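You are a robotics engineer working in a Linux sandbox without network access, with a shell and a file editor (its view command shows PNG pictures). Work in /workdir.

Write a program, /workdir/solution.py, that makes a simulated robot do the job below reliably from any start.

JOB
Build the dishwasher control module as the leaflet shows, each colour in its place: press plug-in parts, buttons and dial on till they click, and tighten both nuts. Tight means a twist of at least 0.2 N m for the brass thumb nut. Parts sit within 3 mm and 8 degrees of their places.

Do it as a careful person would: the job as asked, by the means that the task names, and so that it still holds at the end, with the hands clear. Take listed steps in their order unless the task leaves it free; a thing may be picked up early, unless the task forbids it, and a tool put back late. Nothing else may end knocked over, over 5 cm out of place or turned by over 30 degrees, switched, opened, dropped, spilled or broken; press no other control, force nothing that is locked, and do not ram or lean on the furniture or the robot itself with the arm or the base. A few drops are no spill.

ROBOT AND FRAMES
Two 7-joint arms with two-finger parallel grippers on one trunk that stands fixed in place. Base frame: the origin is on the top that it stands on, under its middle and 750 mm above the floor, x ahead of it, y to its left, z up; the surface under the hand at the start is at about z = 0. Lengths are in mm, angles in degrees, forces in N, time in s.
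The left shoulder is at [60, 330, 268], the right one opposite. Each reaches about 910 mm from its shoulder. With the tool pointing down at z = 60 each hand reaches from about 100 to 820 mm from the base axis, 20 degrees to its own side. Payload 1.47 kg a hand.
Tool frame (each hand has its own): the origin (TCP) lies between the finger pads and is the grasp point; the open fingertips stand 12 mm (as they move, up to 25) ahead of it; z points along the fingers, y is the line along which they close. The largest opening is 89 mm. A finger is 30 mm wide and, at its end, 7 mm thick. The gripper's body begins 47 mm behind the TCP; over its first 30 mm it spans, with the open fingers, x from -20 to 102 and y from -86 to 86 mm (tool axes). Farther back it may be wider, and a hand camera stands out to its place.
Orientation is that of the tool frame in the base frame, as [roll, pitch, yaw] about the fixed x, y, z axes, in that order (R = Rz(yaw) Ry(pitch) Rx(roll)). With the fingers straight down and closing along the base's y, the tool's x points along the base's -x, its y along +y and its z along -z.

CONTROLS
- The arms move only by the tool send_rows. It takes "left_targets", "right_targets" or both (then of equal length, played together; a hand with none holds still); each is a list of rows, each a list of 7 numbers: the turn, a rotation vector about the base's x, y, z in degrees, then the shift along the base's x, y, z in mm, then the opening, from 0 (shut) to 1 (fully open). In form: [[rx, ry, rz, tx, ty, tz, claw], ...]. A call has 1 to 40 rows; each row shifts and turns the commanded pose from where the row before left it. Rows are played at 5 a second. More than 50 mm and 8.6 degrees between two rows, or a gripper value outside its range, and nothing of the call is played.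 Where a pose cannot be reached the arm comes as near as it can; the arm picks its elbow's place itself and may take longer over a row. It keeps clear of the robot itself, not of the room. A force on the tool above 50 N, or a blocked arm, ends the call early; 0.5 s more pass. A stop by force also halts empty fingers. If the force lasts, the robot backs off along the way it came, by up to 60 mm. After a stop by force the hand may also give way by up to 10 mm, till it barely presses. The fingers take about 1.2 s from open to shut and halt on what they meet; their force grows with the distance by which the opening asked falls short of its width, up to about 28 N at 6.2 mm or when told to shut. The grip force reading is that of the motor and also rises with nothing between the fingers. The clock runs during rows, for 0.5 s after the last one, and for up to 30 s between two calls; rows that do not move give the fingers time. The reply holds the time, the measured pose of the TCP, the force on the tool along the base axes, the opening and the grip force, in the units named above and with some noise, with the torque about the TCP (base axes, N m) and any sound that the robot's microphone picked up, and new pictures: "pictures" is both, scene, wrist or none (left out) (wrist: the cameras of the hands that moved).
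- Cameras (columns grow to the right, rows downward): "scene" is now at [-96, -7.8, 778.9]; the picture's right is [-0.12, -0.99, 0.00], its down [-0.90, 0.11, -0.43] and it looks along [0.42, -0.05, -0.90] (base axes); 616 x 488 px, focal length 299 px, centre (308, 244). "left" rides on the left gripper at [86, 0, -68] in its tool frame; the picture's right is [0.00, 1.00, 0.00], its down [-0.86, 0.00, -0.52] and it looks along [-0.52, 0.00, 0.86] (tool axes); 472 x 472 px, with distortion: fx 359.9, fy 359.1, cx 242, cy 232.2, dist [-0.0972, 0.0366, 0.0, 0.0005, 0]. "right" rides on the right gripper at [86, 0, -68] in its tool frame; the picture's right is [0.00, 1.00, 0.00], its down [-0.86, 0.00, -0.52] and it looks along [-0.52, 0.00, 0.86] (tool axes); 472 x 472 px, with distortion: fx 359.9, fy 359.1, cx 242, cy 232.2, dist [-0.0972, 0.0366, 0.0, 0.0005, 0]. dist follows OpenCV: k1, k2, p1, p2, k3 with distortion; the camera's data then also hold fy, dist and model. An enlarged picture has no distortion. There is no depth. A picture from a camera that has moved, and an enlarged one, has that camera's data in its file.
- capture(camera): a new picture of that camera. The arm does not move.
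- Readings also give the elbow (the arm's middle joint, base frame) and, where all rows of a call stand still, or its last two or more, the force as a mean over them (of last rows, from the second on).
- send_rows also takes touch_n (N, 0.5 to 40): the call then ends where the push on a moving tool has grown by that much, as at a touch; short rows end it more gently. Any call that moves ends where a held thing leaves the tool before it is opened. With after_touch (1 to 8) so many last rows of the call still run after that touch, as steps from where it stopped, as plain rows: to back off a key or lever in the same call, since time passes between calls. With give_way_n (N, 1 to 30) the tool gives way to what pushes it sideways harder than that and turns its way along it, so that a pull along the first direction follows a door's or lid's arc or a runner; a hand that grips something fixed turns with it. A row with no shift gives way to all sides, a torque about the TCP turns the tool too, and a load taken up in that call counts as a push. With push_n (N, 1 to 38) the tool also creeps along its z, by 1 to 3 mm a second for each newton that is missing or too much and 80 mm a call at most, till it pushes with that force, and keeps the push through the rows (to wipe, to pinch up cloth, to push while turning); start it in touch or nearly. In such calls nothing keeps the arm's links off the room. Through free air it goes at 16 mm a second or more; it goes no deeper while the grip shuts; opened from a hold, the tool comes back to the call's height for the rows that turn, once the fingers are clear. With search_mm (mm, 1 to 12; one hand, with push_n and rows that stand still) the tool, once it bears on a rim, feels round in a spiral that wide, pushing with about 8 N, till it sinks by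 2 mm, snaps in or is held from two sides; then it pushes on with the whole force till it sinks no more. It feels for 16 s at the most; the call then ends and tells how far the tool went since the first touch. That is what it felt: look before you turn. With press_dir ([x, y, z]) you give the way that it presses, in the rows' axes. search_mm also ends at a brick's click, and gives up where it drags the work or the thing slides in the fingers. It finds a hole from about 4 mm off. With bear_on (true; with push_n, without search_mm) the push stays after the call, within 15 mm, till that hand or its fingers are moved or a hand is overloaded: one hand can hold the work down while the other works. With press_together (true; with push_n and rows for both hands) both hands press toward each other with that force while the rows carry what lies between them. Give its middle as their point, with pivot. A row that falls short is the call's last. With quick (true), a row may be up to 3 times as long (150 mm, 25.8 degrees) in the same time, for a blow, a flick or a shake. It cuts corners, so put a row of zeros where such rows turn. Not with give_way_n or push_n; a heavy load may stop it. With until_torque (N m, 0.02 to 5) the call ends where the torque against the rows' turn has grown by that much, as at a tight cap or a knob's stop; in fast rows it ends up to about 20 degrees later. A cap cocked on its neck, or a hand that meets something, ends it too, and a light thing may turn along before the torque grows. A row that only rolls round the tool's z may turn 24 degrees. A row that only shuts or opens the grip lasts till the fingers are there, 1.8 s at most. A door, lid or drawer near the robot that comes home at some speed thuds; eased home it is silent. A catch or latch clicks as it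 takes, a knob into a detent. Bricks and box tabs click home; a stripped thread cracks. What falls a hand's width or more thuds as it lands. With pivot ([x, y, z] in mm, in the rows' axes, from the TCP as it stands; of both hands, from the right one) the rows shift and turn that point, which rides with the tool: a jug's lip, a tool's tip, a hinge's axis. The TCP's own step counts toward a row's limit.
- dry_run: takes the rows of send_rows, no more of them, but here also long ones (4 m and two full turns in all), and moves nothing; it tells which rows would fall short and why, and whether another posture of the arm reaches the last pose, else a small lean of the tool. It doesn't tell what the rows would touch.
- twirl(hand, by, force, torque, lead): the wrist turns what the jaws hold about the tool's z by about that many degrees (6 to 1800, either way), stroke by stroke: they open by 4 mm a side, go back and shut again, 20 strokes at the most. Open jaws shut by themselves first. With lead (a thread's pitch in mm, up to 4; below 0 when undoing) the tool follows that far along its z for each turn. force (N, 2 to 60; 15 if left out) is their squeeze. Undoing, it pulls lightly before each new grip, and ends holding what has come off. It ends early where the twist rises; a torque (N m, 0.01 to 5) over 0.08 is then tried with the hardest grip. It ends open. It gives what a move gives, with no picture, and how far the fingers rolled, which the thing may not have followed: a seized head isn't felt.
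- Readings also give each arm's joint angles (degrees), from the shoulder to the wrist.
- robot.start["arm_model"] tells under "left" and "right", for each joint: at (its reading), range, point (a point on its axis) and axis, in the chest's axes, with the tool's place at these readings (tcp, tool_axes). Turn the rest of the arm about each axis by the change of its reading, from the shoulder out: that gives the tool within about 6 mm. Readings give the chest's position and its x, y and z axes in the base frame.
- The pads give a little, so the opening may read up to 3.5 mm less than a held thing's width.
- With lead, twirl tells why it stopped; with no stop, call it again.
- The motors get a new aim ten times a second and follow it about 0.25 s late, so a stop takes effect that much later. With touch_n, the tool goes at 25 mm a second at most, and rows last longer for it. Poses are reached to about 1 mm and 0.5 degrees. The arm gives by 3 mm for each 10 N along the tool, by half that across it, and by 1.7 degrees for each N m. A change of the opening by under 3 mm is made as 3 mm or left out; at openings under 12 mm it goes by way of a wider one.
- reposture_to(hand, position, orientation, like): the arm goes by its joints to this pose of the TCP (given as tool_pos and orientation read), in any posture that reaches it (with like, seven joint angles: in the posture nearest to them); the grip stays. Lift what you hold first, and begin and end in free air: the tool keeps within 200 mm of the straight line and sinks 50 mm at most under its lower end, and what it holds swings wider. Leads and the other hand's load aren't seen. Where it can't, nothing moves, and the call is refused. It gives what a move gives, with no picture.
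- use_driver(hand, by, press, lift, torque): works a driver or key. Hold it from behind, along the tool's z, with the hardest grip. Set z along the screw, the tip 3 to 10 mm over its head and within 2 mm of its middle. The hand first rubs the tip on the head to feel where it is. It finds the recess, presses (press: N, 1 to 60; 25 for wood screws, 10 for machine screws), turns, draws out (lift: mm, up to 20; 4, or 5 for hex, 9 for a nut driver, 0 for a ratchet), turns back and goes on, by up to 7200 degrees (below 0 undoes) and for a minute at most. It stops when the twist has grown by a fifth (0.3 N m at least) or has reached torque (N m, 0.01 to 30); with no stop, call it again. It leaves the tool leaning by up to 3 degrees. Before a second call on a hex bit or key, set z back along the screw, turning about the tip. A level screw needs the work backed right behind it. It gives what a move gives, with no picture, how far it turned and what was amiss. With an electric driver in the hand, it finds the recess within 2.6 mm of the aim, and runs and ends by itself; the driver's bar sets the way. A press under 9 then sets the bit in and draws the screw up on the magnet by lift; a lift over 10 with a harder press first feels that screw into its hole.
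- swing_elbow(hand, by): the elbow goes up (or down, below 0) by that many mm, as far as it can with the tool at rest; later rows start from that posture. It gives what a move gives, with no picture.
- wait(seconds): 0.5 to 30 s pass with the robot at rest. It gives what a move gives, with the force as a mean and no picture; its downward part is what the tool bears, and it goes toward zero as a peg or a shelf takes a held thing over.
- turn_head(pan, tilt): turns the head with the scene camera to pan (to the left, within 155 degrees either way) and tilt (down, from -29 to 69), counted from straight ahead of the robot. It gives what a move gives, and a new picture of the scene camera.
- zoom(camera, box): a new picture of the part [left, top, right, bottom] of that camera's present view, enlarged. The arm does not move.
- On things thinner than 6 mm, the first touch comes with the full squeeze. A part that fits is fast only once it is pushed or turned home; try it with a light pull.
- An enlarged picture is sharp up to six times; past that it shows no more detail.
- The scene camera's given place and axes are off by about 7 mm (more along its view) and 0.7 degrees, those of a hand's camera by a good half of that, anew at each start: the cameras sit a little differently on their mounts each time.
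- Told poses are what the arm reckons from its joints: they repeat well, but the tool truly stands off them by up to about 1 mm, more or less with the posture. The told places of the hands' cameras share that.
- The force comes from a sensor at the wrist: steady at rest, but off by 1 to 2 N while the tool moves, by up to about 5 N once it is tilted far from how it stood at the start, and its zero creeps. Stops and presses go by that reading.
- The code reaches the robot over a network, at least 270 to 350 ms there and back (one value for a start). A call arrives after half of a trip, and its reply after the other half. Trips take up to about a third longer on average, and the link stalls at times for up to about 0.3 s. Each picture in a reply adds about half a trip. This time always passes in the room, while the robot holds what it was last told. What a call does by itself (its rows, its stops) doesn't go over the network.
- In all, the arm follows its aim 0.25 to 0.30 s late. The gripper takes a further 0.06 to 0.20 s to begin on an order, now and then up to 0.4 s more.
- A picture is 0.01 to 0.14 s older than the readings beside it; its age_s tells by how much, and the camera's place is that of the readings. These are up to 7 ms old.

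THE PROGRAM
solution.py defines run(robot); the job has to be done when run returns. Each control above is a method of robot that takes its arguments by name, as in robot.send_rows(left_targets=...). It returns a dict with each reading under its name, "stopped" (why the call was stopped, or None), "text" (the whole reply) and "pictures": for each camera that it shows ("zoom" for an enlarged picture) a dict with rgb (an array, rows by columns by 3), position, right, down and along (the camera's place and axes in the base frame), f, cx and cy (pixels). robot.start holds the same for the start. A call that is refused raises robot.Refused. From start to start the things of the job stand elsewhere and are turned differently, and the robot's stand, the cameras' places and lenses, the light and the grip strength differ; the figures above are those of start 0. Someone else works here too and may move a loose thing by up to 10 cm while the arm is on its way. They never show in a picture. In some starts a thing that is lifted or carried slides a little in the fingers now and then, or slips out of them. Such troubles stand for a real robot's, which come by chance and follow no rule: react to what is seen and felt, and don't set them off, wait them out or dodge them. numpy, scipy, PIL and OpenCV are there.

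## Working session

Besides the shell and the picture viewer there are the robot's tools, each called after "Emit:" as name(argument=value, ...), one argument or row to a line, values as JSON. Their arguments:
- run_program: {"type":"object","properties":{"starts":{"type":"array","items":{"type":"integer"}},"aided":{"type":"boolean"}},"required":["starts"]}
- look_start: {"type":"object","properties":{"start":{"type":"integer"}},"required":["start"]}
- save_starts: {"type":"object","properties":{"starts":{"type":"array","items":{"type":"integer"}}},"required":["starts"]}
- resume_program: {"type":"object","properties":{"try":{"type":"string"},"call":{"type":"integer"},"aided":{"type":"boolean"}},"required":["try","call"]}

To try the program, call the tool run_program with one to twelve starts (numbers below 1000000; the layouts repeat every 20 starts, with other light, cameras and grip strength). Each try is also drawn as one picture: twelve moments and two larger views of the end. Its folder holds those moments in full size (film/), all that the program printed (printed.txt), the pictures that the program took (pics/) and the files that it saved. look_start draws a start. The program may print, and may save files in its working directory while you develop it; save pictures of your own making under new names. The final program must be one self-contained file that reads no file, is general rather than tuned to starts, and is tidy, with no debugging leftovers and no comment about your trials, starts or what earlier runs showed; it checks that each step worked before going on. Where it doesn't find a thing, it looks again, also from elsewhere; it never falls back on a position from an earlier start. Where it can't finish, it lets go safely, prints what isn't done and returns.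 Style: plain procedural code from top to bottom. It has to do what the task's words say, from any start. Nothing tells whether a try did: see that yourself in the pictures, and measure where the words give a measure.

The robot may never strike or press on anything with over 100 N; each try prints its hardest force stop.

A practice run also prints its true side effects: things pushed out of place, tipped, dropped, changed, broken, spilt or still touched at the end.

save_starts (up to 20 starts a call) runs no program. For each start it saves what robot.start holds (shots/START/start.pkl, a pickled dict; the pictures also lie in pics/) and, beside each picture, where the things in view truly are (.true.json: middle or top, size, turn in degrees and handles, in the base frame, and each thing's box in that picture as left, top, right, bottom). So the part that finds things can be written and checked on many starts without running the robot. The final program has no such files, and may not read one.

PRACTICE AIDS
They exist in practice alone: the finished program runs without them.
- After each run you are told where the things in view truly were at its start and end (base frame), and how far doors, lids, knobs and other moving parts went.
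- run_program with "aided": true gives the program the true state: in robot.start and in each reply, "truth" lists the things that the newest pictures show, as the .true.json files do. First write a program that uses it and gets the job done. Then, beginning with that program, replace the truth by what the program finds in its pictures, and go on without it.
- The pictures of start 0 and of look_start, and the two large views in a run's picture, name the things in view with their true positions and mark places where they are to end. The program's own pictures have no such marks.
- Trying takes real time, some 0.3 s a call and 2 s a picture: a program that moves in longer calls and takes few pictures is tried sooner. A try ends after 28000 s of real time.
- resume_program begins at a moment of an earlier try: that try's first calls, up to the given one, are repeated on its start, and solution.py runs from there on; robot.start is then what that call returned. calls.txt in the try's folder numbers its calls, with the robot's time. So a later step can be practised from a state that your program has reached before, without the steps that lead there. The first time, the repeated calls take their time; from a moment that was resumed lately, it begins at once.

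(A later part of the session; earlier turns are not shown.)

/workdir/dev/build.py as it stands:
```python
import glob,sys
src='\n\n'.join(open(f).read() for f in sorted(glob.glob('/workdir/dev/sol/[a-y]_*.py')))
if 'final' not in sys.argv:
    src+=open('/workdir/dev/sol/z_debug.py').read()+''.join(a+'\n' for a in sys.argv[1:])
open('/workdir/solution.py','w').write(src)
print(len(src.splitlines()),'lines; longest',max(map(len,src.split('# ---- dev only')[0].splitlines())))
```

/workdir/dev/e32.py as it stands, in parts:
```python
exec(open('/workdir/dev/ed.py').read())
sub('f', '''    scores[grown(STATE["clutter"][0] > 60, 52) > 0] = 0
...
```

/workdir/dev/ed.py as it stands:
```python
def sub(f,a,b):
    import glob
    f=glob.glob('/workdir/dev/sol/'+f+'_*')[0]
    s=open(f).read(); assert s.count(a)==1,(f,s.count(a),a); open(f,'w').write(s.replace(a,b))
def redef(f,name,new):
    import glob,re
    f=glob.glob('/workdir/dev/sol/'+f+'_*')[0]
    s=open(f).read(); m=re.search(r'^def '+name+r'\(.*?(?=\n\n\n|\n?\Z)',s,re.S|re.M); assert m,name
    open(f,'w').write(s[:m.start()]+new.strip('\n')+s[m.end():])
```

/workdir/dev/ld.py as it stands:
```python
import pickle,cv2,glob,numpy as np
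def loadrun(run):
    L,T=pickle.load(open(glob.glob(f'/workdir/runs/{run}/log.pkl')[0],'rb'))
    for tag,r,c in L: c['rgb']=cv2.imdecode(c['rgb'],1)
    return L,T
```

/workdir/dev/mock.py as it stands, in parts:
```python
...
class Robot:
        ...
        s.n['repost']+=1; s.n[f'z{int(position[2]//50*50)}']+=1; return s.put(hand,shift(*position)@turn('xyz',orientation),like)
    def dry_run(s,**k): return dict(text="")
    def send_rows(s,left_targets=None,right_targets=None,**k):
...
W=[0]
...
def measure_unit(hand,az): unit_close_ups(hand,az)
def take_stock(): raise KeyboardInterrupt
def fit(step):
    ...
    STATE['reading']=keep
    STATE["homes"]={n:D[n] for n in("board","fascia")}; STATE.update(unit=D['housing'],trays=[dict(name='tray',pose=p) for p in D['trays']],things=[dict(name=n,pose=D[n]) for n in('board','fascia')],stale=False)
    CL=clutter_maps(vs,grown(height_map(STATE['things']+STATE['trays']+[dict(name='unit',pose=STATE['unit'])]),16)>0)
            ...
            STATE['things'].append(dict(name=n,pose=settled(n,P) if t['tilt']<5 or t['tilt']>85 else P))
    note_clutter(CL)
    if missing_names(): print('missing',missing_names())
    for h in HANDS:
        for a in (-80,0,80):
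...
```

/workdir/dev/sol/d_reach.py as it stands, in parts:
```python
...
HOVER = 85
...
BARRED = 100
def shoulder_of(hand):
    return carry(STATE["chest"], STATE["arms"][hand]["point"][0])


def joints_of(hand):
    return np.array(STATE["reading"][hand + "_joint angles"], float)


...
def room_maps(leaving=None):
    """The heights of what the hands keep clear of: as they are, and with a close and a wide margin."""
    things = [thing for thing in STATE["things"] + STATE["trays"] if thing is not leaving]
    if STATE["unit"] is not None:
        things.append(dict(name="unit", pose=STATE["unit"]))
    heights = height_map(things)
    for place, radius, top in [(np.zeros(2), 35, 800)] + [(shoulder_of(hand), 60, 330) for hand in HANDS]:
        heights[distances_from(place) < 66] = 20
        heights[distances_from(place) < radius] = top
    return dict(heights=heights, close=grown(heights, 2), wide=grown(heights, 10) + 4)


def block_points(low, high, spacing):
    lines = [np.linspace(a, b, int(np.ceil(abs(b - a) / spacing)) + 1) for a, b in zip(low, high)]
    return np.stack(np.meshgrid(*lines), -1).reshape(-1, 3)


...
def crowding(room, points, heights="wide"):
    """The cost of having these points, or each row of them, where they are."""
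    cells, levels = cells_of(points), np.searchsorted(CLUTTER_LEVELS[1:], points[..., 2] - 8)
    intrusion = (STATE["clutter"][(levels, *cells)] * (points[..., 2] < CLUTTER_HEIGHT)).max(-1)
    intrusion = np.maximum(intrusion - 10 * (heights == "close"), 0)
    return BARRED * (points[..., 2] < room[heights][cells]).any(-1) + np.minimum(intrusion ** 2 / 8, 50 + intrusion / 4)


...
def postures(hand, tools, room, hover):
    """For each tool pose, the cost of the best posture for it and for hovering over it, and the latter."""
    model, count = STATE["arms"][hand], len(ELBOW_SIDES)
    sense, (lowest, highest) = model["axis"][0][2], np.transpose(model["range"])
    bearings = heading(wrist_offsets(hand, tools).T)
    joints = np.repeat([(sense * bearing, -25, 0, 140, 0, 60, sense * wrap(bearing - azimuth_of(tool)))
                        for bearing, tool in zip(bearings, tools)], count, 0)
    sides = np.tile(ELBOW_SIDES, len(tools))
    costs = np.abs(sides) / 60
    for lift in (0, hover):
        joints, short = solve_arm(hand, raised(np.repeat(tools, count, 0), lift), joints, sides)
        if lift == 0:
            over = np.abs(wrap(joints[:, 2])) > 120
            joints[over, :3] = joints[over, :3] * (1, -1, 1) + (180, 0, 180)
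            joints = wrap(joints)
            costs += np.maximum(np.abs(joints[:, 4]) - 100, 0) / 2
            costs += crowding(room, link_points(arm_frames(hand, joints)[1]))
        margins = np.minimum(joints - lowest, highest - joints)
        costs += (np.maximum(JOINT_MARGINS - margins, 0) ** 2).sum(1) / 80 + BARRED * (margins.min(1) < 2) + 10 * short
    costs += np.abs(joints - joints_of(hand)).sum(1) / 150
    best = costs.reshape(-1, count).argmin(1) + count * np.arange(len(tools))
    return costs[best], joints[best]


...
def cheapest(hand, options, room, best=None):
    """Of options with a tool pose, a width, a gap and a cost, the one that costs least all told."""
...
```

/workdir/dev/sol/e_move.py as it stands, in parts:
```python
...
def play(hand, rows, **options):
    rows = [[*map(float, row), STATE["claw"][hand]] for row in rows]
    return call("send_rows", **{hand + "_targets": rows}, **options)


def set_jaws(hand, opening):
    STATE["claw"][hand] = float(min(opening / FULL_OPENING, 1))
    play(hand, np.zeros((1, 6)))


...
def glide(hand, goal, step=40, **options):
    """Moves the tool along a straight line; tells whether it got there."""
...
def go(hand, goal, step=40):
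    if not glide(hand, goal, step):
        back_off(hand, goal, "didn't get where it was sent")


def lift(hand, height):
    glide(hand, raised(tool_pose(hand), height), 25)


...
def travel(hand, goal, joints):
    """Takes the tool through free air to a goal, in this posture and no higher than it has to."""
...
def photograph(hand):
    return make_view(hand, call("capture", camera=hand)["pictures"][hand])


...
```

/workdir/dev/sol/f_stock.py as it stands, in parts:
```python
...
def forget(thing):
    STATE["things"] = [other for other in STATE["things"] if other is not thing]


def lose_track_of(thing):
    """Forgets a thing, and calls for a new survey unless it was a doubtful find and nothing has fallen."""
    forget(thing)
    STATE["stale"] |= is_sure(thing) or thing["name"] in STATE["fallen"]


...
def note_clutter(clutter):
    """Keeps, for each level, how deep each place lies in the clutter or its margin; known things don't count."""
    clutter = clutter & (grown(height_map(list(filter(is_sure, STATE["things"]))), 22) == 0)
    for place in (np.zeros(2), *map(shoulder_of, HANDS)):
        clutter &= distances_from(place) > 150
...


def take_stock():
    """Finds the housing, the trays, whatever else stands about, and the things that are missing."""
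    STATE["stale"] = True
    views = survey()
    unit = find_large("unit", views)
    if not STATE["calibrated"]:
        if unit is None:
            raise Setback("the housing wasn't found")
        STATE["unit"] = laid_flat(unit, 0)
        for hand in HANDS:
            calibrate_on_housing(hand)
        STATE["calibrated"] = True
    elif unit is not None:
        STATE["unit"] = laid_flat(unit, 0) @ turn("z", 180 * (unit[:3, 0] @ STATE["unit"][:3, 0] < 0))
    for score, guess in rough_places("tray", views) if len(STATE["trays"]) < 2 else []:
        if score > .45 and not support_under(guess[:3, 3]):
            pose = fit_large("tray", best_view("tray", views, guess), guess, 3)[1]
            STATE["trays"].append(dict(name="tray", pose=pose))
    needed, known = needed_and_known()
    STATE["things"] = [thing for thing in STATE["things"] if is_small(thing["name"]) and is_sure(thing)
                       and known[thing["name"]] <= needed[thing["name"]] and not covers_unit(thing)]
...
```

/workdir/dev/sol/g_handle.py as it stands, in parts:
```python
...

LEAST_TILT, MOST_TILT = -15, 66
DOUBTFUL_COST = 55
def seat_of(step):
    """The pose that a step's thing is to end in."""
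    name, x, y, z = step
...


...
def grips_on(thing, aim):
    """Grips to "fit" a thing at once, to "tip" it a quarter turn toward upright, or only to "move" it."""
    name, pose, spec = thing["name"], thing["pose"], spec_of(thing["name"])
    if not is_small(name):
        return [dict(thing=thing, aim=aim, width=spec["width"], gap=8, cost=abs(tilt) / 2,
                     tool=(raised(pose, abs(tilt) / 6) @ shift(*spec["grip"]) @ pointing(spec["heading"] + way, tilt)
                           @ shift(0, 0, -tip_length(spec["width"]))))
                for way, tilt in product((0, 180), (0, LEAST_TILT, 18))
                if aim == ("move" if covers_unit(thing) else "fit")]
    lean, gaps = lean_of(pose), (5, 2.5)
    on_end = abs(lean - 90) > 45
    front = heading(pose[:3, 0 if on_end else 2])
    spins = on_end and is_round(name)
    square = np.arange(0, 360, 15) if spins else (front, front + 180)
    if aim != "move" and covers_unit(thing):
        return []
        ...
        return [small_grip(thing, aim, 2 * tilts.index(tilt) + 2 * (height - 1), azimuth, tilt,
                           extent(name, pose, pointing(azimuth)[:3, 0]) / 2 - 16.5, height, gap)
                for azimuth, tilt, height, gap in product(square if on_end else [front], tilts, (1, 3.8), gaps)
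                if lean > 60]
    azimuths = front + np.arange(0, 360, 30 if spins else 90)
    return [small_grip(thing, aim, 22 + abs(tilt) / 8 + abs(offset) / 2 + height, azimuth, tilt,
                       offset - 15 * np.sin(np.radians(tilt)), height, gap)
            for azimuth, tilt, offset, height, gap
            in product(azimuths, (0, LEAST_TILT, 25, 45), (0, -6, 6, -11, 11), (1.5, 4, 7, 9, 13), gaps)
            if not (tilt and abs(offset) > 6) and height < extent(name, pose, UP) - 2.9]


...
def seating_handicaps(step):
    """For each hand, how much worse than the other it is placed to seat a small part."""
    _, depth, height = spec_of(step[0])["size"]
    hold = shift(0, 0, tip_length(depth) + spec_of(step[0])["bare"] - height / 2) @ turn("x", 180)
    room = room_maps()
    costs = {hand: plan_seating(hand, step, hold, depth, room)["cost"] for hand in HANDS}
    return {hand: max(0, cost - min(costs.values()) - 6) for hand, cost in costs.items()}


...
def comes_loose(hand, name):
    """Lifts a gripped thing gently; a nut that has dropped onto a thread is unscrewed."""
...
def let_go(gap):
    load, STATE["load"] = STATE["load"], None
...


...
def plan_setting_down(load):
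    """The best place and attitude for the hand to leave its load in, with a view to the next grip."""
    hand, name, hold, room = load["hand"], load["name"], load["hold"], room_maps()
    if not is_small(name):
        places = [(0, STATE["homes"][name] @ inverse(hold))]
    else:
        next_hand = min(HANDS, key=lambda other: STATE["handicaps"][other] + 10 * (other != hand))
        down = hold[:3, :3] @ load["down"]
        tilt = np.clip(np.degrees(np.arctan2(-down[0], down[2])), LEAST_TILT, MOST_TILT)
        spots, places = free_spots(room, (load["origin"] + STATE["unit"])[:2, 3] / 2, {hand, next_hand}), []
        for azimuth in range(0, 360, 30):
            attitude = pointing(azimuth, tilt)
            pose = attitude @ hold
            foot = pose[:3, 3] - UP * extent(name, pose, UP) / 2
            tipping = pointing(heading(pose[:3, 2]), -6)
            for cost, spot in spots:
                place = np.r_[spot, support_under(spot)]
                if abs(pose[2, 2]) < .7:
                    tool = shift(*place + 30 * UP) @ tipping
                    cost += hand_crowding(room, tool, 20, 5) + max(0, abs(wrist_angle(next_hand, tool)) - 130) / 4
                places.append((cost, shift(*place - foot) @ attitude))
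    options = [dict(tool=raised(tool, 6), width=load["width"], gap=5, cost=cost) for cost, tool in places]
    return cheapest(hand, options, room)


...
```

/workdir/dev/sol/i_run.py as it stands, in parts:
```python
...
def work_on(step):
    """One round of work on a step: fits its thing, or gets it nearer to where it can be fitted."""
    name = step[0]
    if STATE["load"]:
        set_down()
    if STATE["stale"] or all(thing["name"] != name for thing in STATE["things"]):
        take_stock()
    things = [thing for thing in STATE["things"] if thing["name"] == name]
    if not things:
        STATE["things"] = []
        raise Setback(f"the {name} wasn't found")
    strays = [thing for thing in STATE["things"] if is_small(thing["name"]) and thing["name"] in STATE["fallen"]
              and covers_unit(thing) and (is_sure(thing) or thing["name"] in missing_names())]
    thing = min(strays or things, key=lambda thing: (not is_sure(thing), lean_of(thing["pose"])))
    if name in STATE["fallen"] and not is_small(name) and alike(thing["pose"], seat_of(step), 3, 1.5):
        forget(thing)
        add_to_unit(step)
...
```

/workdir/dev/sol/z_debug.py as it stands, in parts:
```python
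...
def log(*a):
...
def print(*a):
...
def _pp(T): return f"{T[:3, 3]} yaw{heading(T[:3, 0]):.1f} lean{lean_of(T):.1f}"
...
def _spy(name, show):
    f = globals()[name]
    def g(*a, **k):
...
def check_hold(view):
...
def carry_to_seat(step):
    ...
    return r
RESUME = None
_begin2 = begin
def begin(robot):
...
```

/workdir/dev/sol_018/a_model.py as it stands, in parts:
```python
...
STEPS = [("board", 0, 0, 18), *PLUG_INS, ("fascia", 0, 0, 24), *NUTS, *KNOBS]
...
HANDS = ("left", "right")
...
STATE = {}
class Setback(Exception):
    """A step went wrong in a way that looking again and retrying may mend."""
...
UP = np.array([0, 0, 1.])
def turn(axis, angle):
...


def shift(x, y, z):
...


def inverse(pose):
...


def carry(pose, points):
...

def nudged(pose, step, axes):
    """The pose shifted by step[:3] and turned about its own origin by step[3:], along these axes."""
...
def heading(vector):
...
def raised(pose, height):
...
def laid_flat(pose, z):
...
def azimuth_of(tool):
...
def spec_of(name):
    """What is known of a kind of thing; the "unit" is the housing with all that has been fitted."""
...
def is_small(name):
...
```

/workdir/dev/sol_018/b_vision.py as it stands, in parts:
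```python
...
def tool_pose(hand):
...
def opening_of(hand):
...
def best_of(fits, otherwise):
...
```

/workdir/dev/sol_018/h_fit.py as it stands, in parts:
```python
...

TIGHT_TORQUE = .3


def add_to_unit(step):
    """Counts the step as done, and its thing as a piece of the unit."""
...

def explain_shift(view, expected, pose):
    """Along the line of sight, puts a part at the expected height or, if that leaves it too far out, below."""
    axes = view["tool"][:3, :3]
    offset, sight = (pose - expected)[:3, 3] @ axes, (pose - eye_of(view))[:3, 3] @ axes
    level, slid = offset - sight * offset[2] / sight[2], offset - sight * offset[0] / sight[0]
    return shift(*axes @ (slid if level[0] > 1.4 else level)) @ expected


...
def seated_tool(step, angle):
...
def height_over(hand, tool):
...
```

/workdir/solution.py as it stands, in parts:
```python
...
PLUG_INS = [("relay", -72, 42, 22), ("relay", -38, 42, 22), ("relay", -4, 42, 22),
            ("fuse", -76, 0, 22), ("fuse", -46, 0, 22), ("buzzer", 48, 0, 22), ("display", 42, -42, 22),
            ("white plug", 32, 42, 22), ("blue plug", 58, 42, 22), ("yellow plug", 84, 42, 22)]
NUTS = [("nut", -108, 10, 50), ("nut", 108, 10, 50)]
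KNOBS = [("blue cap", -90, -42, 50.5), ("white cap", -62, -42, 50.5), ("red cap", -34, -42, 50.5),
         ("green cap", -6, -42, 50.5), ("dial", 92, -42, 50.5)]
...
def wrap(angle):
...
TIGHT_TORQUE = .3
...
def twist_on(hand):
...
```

```bash
cd /workdir/dev; export OMP_NUM_THREADS=1; cat ../runs/020_start*/log.txt | grep -oE " o [0-9.]+ [a-z, ]+" | cut -d' ' -f4- | sort | uniq -c; cp -r sol sol_020; cat > e33.py <<'EOF'
exec(open('/workdir/dev/ed.py').read())
sub('d', '''    if STATE["unit"] is not None:
        things''', '''    if STATE["unit"] is not None and STATE["unit"] is not leaving:
        things''')
sub('d', '''            costs += np.maximum(np.abs(joints[:, 4]) - 100, 0) / 2
''', '''            costs += np.maximum(np.abs(joints[:, 4]) - 100, 0) / 2 + np.maximum(np.abs(joints[:, 2]) - 60, 0) / 5
''')
sub('f', '''        STATE["unit"] = laid_flat(unit, 0)
        for hand''', '''        STATE["unit"] = laid_flat(unit, 0)
        for hand''')
sub('f', '''        STATE["calibrated"] = True
''', '''        STATE["calibrated"], STATE["homes"]["unit"] = True, STATE["unit"]
''')
sub('g', '''            in product(azimuths, (0, LEAST_TILT, 25, 45), (0, -6, 6, -11, 11), (1.5, 4, 7, 9, 13), gaps)''',
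 '''            in product(azimuths, (0, -15, -25, 25, 45, 57), (0, -6, 6, -11, 11), (1.5, 4, 7, 9, 13), gaps)''')
sub('g', 'product((0, 180), (0, LEAST_TILT, 18))', 'product((0, 180), (0, -15, 18))')
sub('g', 'LEAST_TILT, MOST_TILT = -15, 66', 'MOST_TILT = 66')
sub('g', 'tilt = np.clip(np.degrees(np.arctan2(-down[0], down[2])), LEAST_TILT, MOST_TILT)', 'tilt = min(np.degrees(np.arctan2(-down[0], down[2])), MOST_TILT)')
sub('g', '''    return {hand: max(0, cost - min(costs.values()) - 6) for hand, cost in costs.items()}''',
 '''    costs = {hand: cost + BARRED * (cost >= BARRED) for hand, cost in costs.items()}
    return {hand: max(0, cost - min(costs.values()) - 6) for hand, cost in costs.items()}''')
redef('g', 'take', '''
def close_on(grip):
    """Lowers the open fingers round a thing and shuts them; tells whether they got down."""
    hand, tool = grip["hand"], grip["tool"]
    set_jaws(hand, grip["width"] + 2 * grip["gap"])
    go(hand, raised(tool, 32), 20)
    down = glide(hand, raised(tool, 6), 5, touch_n=4) and glide(hand, tool, 3, touch_n=4)
    if down:
        set_jaws(hand, 0)
    return down


def take(grip):
    """Grips a thing and lifts it."""
    hand, thing, tool, width = grip["hand"], grip["thing"], grip["tool"], grip["width"]
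    name = thing["name"]
    if close_on(grip):
        hold = inverse(tool) @ thing["pose"]
        hold[::2, 3] = (inverse(tool_pose(hand)) @ thing["pose"])[::2, 3]
        least = min(width, *spec_of(name)["size"]) if grip["aim"] == "move" else width
        if least - 3 < opening_of(hand) < width + 3 and comes_loose(hand, name):
            forget(thing)
            down = -turn("z", azimuth_of(tool))[:3, 0] if grip["aim"] == "tip" else -UP
            STATE["load"] = dict(hand=hand, name=name, width=max(opening_of(hand), least - 3), hold=hold,
                                 origin=thing["pose"], down=down @ thing["pose"][:3, :3])
            lift(hand, HOVER - 10)
            return
    lose_track_of(thing)
    STATE["failures"].append((hand, tool))
    set_jaws(hand, width + 2 * grip["gap"])
    lift(hand, HOVER)
    raise Setback(f"the fingers didn't get hold of the {name}")
''')
sub('h', '''TIGHT_TORQUE = .3
''', '''TIGHT_TORQUE = .3
SEAT_ROOM = 190
LONGEST_SLIDE = 42
''')
sub('h', '''def explain_shift(''', '''def seat_room(unit, steps):
    """How far the seats of these steps keep from the arms' columns."""
    seats = carry(unit, [step[1:] for step in steps])
    return min(np.hypot(*(seats - shoulder_of(hand)).T[:2]).min() for hand in HANDS)


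def roomier_place():
    """A free place, close to where the unit stood at first, that gives its seats more room; or None."""
    unit, room, options = STATE["unit"], room_maps(STATE["unit"]), []
    foot = block_points((-140, -80, 5), (140, 80, 5), 8)
    for distance, way, angle in product((14, 28, LONGEST_SLIDE), range(0, 360, 15), (0, -8, 8, -16, 16)):
        place = shift(*distance * turn("z", way)[:3, 0]) @ STATE["homes"]["unit"] @ turn("z", angle)
        space = seat_room(place, STATE["steps"])
        if space > seat_room(unit, STATE["steps"]) + 8 and crowding(room, carry(place, foot)) < 10:
            options.append((min(space, SEAT_ROOM + 15) - distance / 10 - abs(angle) / 4, place))
    return best_of(options, None)[1]


def slide_unit(place):
    """Slides the unit along the bench by the grip of the board or the fascia, whichever is on top."""
    top = [step for step in STEPS if not is_small(step[0]) and step not in STATE["steps"]][-1]
    grips = [dict(grip, gap=4) for grip in grips_on(dict(name=top[0], pose=seat_of(top)), "move")]
    grip = dict(cost=BARRED)
    for hand in HANDS:
        grip = cheapest(hand, grips, room_maps(STATE["unit"]), grip)
    if grip["cost"] >= BARRED:
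        raise Setback("the housing can't be reached")
    hand, hold = grip["hand"], inverse(grip["tool"]) @ STATE["unit"]
    measure_unit(hand, azimuth_of(grip["tool"]))
    grip["tool"] = STATE["unit"] @ inverse(hold)
    travel(hand, raised(grip["tool"], HOVER), grip["joints"])
    STATE["stale"] = True
    if close_on(grip) and abs(opening_of(hand) - grip["width"]) < 3:
        glide(hand, place @ inverse(hold), 2, touch_n=20)
        STATE["unit"] = laid_flat(tool_pose(hand) @ hold, 0)
    set_jaws(hand, grip["width"] + 2 * grip["gap"])
    lift(hand, HOVER)


def explain_shift(''')
redef('h', 'lay_in', '''
def feel_down(hand, radius):
    """Presses down lightly while going round in small circles and turning a little to and fro."""
    phases = np.linspace(0, 2 * np.pi, 31)
    radii = radius * np.minimum(np.minimum(phases, phases[::-1]), 1)
    path = np.zeros((len(phases), 6))
    path[:, 2:5] = radii[:, None] * np.c_[.4 * np.sin(2 * phases), np.cos(3 * phases), np.sin(3 * phases)]
    play(hand, np.diff(path, axis=0), push_n=5, press_dir=[0, 0, -1])


def lay_in(step):
    """Lowers the board or the fascia over the studs, feeling for them where it catches."""
    hand = STATE["load"]["hand"]
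    carry_to_seat(step)
    check_hold(photograph(hand))
    go(hand, raised(seated_tool(step, 0), 52), 15)
    go(hand, raised(seated_tool(step, 0), 46))
    for radius in (0, 0, 1.2, 2, 2.8):
        if radius:
            feel_down(hand, radius)
        glide(hand, raised(seated_tool(step, 0), -4), 1.5, touch_n=5)
        check_hold(photograph(hand))
        if abs(height_over(hand, seated_tool(step, 0))) < 2.5:
            let_go(6)
            add_to_unit(step)
            lift(hand, HOVER)
            return
    glide(hand, raised(seated_tool(step, 0), HOVER), 10)
    raise Setback(f"the {step[0]} didn't go down over the studs")
''')
sub('i', '''    things = [thing for thing in STATE["things"] if thing["name"] == name]
''', '''    place = roomier_place() if is_small(name) and seat_room(STATE["unit"], [step]) < SEAT_ROOM else None
    if place is not None:
        slide_unit(place)
        return
    things = [thing for thing in STATE["things"] if thing["name"] == name]
''')
EOF
python3 e33.py; grep -n "def best_of" -A4 sol/b_vision.py sol/a_model.py; sed -n 60,80p mock.py; grep -n LEAST_TILT sol/*.py
```

```text
   8389  
    159 snap 
sol/b_vision.py:226:def best_of(fits, otherwise):
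sol/b_vision.py-227-    return max(fits, key=lambda fit: fit[0], default=(0, otherwise))
sol/b_vision.py-228-
sol/b_vision.py-229-
sol/b_vision.py-230-def fit_flat(view, shape, guess, span, angles=(0,), step=1., slack=(9, 9, 0, 0, 0, 5), tries=3):
    for h in HANDS:
        for a in (-80,0,80):
            az=heading(STATE["unit"][:3, 3] - shoulder_of(h))+a; attempt(unit_close_ups,h,az); print('  calib',h,f"{wrap(az):.0f}->{wrap(azimuth_of(tool_pose(h))):.0f} t{tilt_of(tool_pose(h)):.0f}",end='')
    print()
    k=0
    while STATE['steps'] and k<45:
        k+=1
        if STATE['steps'][0][0] in missing_names() and all(t['name']!=STATE['steps'][0][0] for t in STATE['things']): add_to_unit(STATE['steps'][0]); continue
        attempt(work_on,STATE['steps'][0])
    print(dict(R.n),len(STATE['steps']),round(time.time()-t0))
```

```bash
cd /workdir/dev; export OMP_NUM_THREADS=1; python3 - <<'EOF'
s=open('mock.py').read()
s=s.replace("def take_stock(): raise KeyboardInterrupt","""def take_stock(): STATE['stale']=False; print('   STOCK')
_close_on=close_on
def close_on(g): W[0]=g['width']; return _close_on(g)
_slide=slide_unit
def slide_unit(p):
    u=STATE['unit']; _slide(p); print('   SLIDE',STATE['steps'][0],u[:2,3],heading(u[:3,0]).round(),'->',STATE['unit'][:2,3],heading(STATE['unit'][:3,0]).round(),seat_room(u,STATE['steps']).round(),seat_room(STATE['unit'],STATE['steps']).round(),STATE['out'],joints_of(list(STATE['out'])[0]))""")
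s=s.replace("""    def dry_run(s,**k): return dict(text="")""","""    def dry_run(s,left_targets=None,right_targets=None):
        h='left' if left_targets else 'right'; row=(left_targets or right_targets)[0]; T=nudged(tool_pose(h),np.r_[row[3:6],row[:3]],np.eye(3))
        o=shoulder_of('right' if h=='left' else 'left'); return dict(text="no clear posture" if np.hypot(*(carry(T,(0,0,-130))-o)[:2])<180 else "")""")
s=s.replace("stale=False)","stale=False); STATE['homes']['unit']=STATE['unit']",1)
s=s.replace("    note_clutter(CL)\n","    note_clutter(CL)\n    if s==2 and len(sys.argv)==2: STATE['unit']=STATE['homes']['unit']=shift(225,-170,0)@turn('z',-170)\n")
open('mock.py','w').write(s)
EOF
python3 build.py; (python3 mock.py 0 2 3 > /tmp/m1.txt 2>&1 & (python3 mock.py 9 4; python3 mock.py 2) > /tmp/m2.txt 2>&1; wait); grep -hE "^start|^\{|Setback|SLIDE|STOCK|Error|line| c[3-9][0-9] |nut .* \[[0-9]+, " /tmp/m1.txt /tmp/m2.txt | cut -c1-200
```

```text
2145 lines; longest 120
start 0
   blue plug left move c44 gap5 [166. 270.  28.] az181 t57 [ -90.   24.   98.  153.   -5.   87. -155.]
   nut right [ 341. -188.   78.] [168, 48] [  27.  -13.   -0.  159.   -0.   34. -101.]
   nut right [166. -62.  78.] [168, 60] [ 68. -19.  -0. 164.  -0.  35. -91.]
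{'rows': 229, 'repost': 68, 'z300': 4, 'z200': 10, 'z250': 2, 'z100': 47, 'z150': 5} 0 30
start 2
   SLIDE ('blue plug', 58, 42, 22) [ 248. -158.] -176.0 -> [ 278. -128.] -176.0 164.0 206.0 {'left'} [ 76.  13. -12. 116.   4.  51. -24.]
   STOCK
   nut right [ 386. -130.   78.] [96, 12] [  31.   -1.    0.  146.   -0.   35. -138.]
   nut right [ 171. -147.   78.] [168, 24] [  59.  -41.   -0.  178.   -0.   43. -131.]
{'rows': 308, 'repost': 101, 'z300': 9, 'z200': 12, 'z250': 14, 'z150': 10, 'z100': 56} 0 43
start 3
   blue plug left move c47 gap5 [148. 264.  28.] az124 t57 [ 152.   24. -100.  153.    9.   89.  157.]
   nut right [234.  22.  78.] [168, 12] [  64.    1.   -0.  144.    0.   35. -143.]
   nut right [ 222. -194.   78.] [168, 0] [  40.  -42.    0.  178.    0.   43. -149.]
{'rows': 348, 'repost': 96, 'z300': 7, 'z200': 13, 'z250': 22, 'z100': 43, 'z400': 2, 'z150': 9} 0 48
start 9
   board right fit c30 gap8 [207. 341.  45.] az-0 t-15 [74. 58. -3. 45. 17. 82. 69.]
   nut right [163.  19.  78.] [168, 144] [ 73.  -4.   0. 150.   0.  34. -10.]
   nut right [ 220. -189.   78.] [168, 132] [ 41. -41.  -0. 178.  -0.  43. -22.]
   SLIDE ('dial', 92, -42, 50.5) [182. -88.] -75.0 -> [202. -68.] -75.0 177.0 205.0 {'left'} [ 55.  -4.  14. 133.   1.  51.  -6.]
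   STOCK
{'rows': 295, 'repost': 98, 'z300': 24, 'z250': 15, 'z200': 12, 'z100': 39, 'z150': 8} 0 41
start 4
   fascia right fit c37 gap8 [ 229. -316.   64.] az268 t18 [ 73. -75. -41. 169. -46. 101. 157.]
   nut right [137. -44.  78.] [168, 36] [ 75. -17.  -0. 163.  -0.  35. -24.]
   nut right [184. 167.  78.] [168, 48] [  76.   20.    0.  118.   -0.   42. -106.]
{'rows': 261, 'repost': 85, 'z300': 15, 'z250': 8, 'z200': 7, 'z100': 44, 'z150': 11} 0 36
start 2
   SLIDE ('white plug', 32, 42, 22) [ 225. -170.] -170.0 -> [ 246. -134.] 174.0 137.0 190.0 {'left'} [ 79.  12. -11. 118.   3.  50. -30.]
   STOCK
   nut right [ 352. -155.   78.] [132, 12] [  31.   -8.    0.  154.   -0.   34. -143.]
   nut right [ 138. -132.   78.] [168, 12] [  69.  -41.   -0.  178.   -0.   43. -140.]
{'rows': 308, 'repost': 98, 'z300': 9, 'z200': 14, 'z250': 11, 'z100': 57, 'z400': 1, 'z150': 6} 0 47
```

```bash
cd /workdir/dev; export OMP_NUM_THREADS=1; python3 - <<'EOF'
s=open('sol/z_debug.py').read()
s=s.replace("RESUME = None\n","""_spy("slide_unit", lambda r, p: f"goal {_pp(p)} now {_pp(STATE['unit'])}")
SHORT = False
_begin3 = begin
def begin(robot):
    _begin3(robot)
    if SHORT: STATE["steps"] = [STEPS[0], PLUG_INS[8], STEPS[11], NUTS[1], KNOBS[4]]
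_carry3 = carry_to_seat; _rng = np.random.default_rng()
def carry_to_seat(step):
    r = _carry3(step)
    if SHORT and not is_small(step[0]):
        a, d, y = _rng.uniform(0, 6.28), _rng.uniform(1.0, 1.8), _rng.uniform(-.5, .5); log("TEST OFFSET", step[0], round(d * np.cos(a), 1), round(d * np.sin(a), 1), round(y, 2))
        STATE["unit"] = shift(d * np.cos(a), d * np.sin(a), 0) @ STATE["unit"] @ turn("z", y)
    return r
_add3 = add_to_unit
def add_to_unit(step):
    _add3(step)
    if SHORT and step[0] == "fascia": STATE["steps"][0] = min(NUTS, key=lambda s: seat_room(STATE["unit"], [s]))
_roll3 = roll
def roll(hand, angle, rate, **o):
    slack = twist_on(hand); r = _roll3(hand, angle, rate, **o)
    if SHORT and o.get("until_torque") == TIGHT_TORQUE and r[1]:
        a0, out = azimuth_of(tool_pose(hand)), [round(r[0], 1), round(twist_on(hand) - slack, 2)]
        for k in range(14):
            play(hand, [np.r_[tool_pose(hand)[:3, 2] * 1.5, 0, 0, 0], np.zeros(6), np.zeros(6)]); t = twist_on(hand) - slack
            out.append((round(float(wrap(a0 - azimuth_of(tool_pose(hand)))), 1), round(float(t), 2)))
            if t > .33: break
        log("TEST CURVE", out)
    return r
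RESUME = None
""",1)
open('sol/z_debug.py','w').write(s)
EOF
cat build.py; python3 build.py "SHORT=True; CAP=1000"; tail -3 ../solution.py
```

```text
import glob,sys
src='\n\n'.join(open(f).read() for f in sorted(glob.glob('/workdir/dev/sol/[a-y]_*.py')))
if 'final' not in sys.argv:
    src+=open('/workdir/dev/sol/z_debug.py').read()+''.join(a+'\n' for a in sys.argv[1:])
open('/workdir/solution.py','w').write(src)
print(len(src.splitlines()),'lines; longest',max(map(len,src.split('# ---- dev only')[0].splitlines())))
2174 lines; longest 120
    for l in STATE["lens"].values(): l["rgb"] = np.zeros((472, 472, 3))
    note_clutter(np.array([MAP_PLACES[..., 0] > 460] * 3))
SHORT=True; CAP=1000
```

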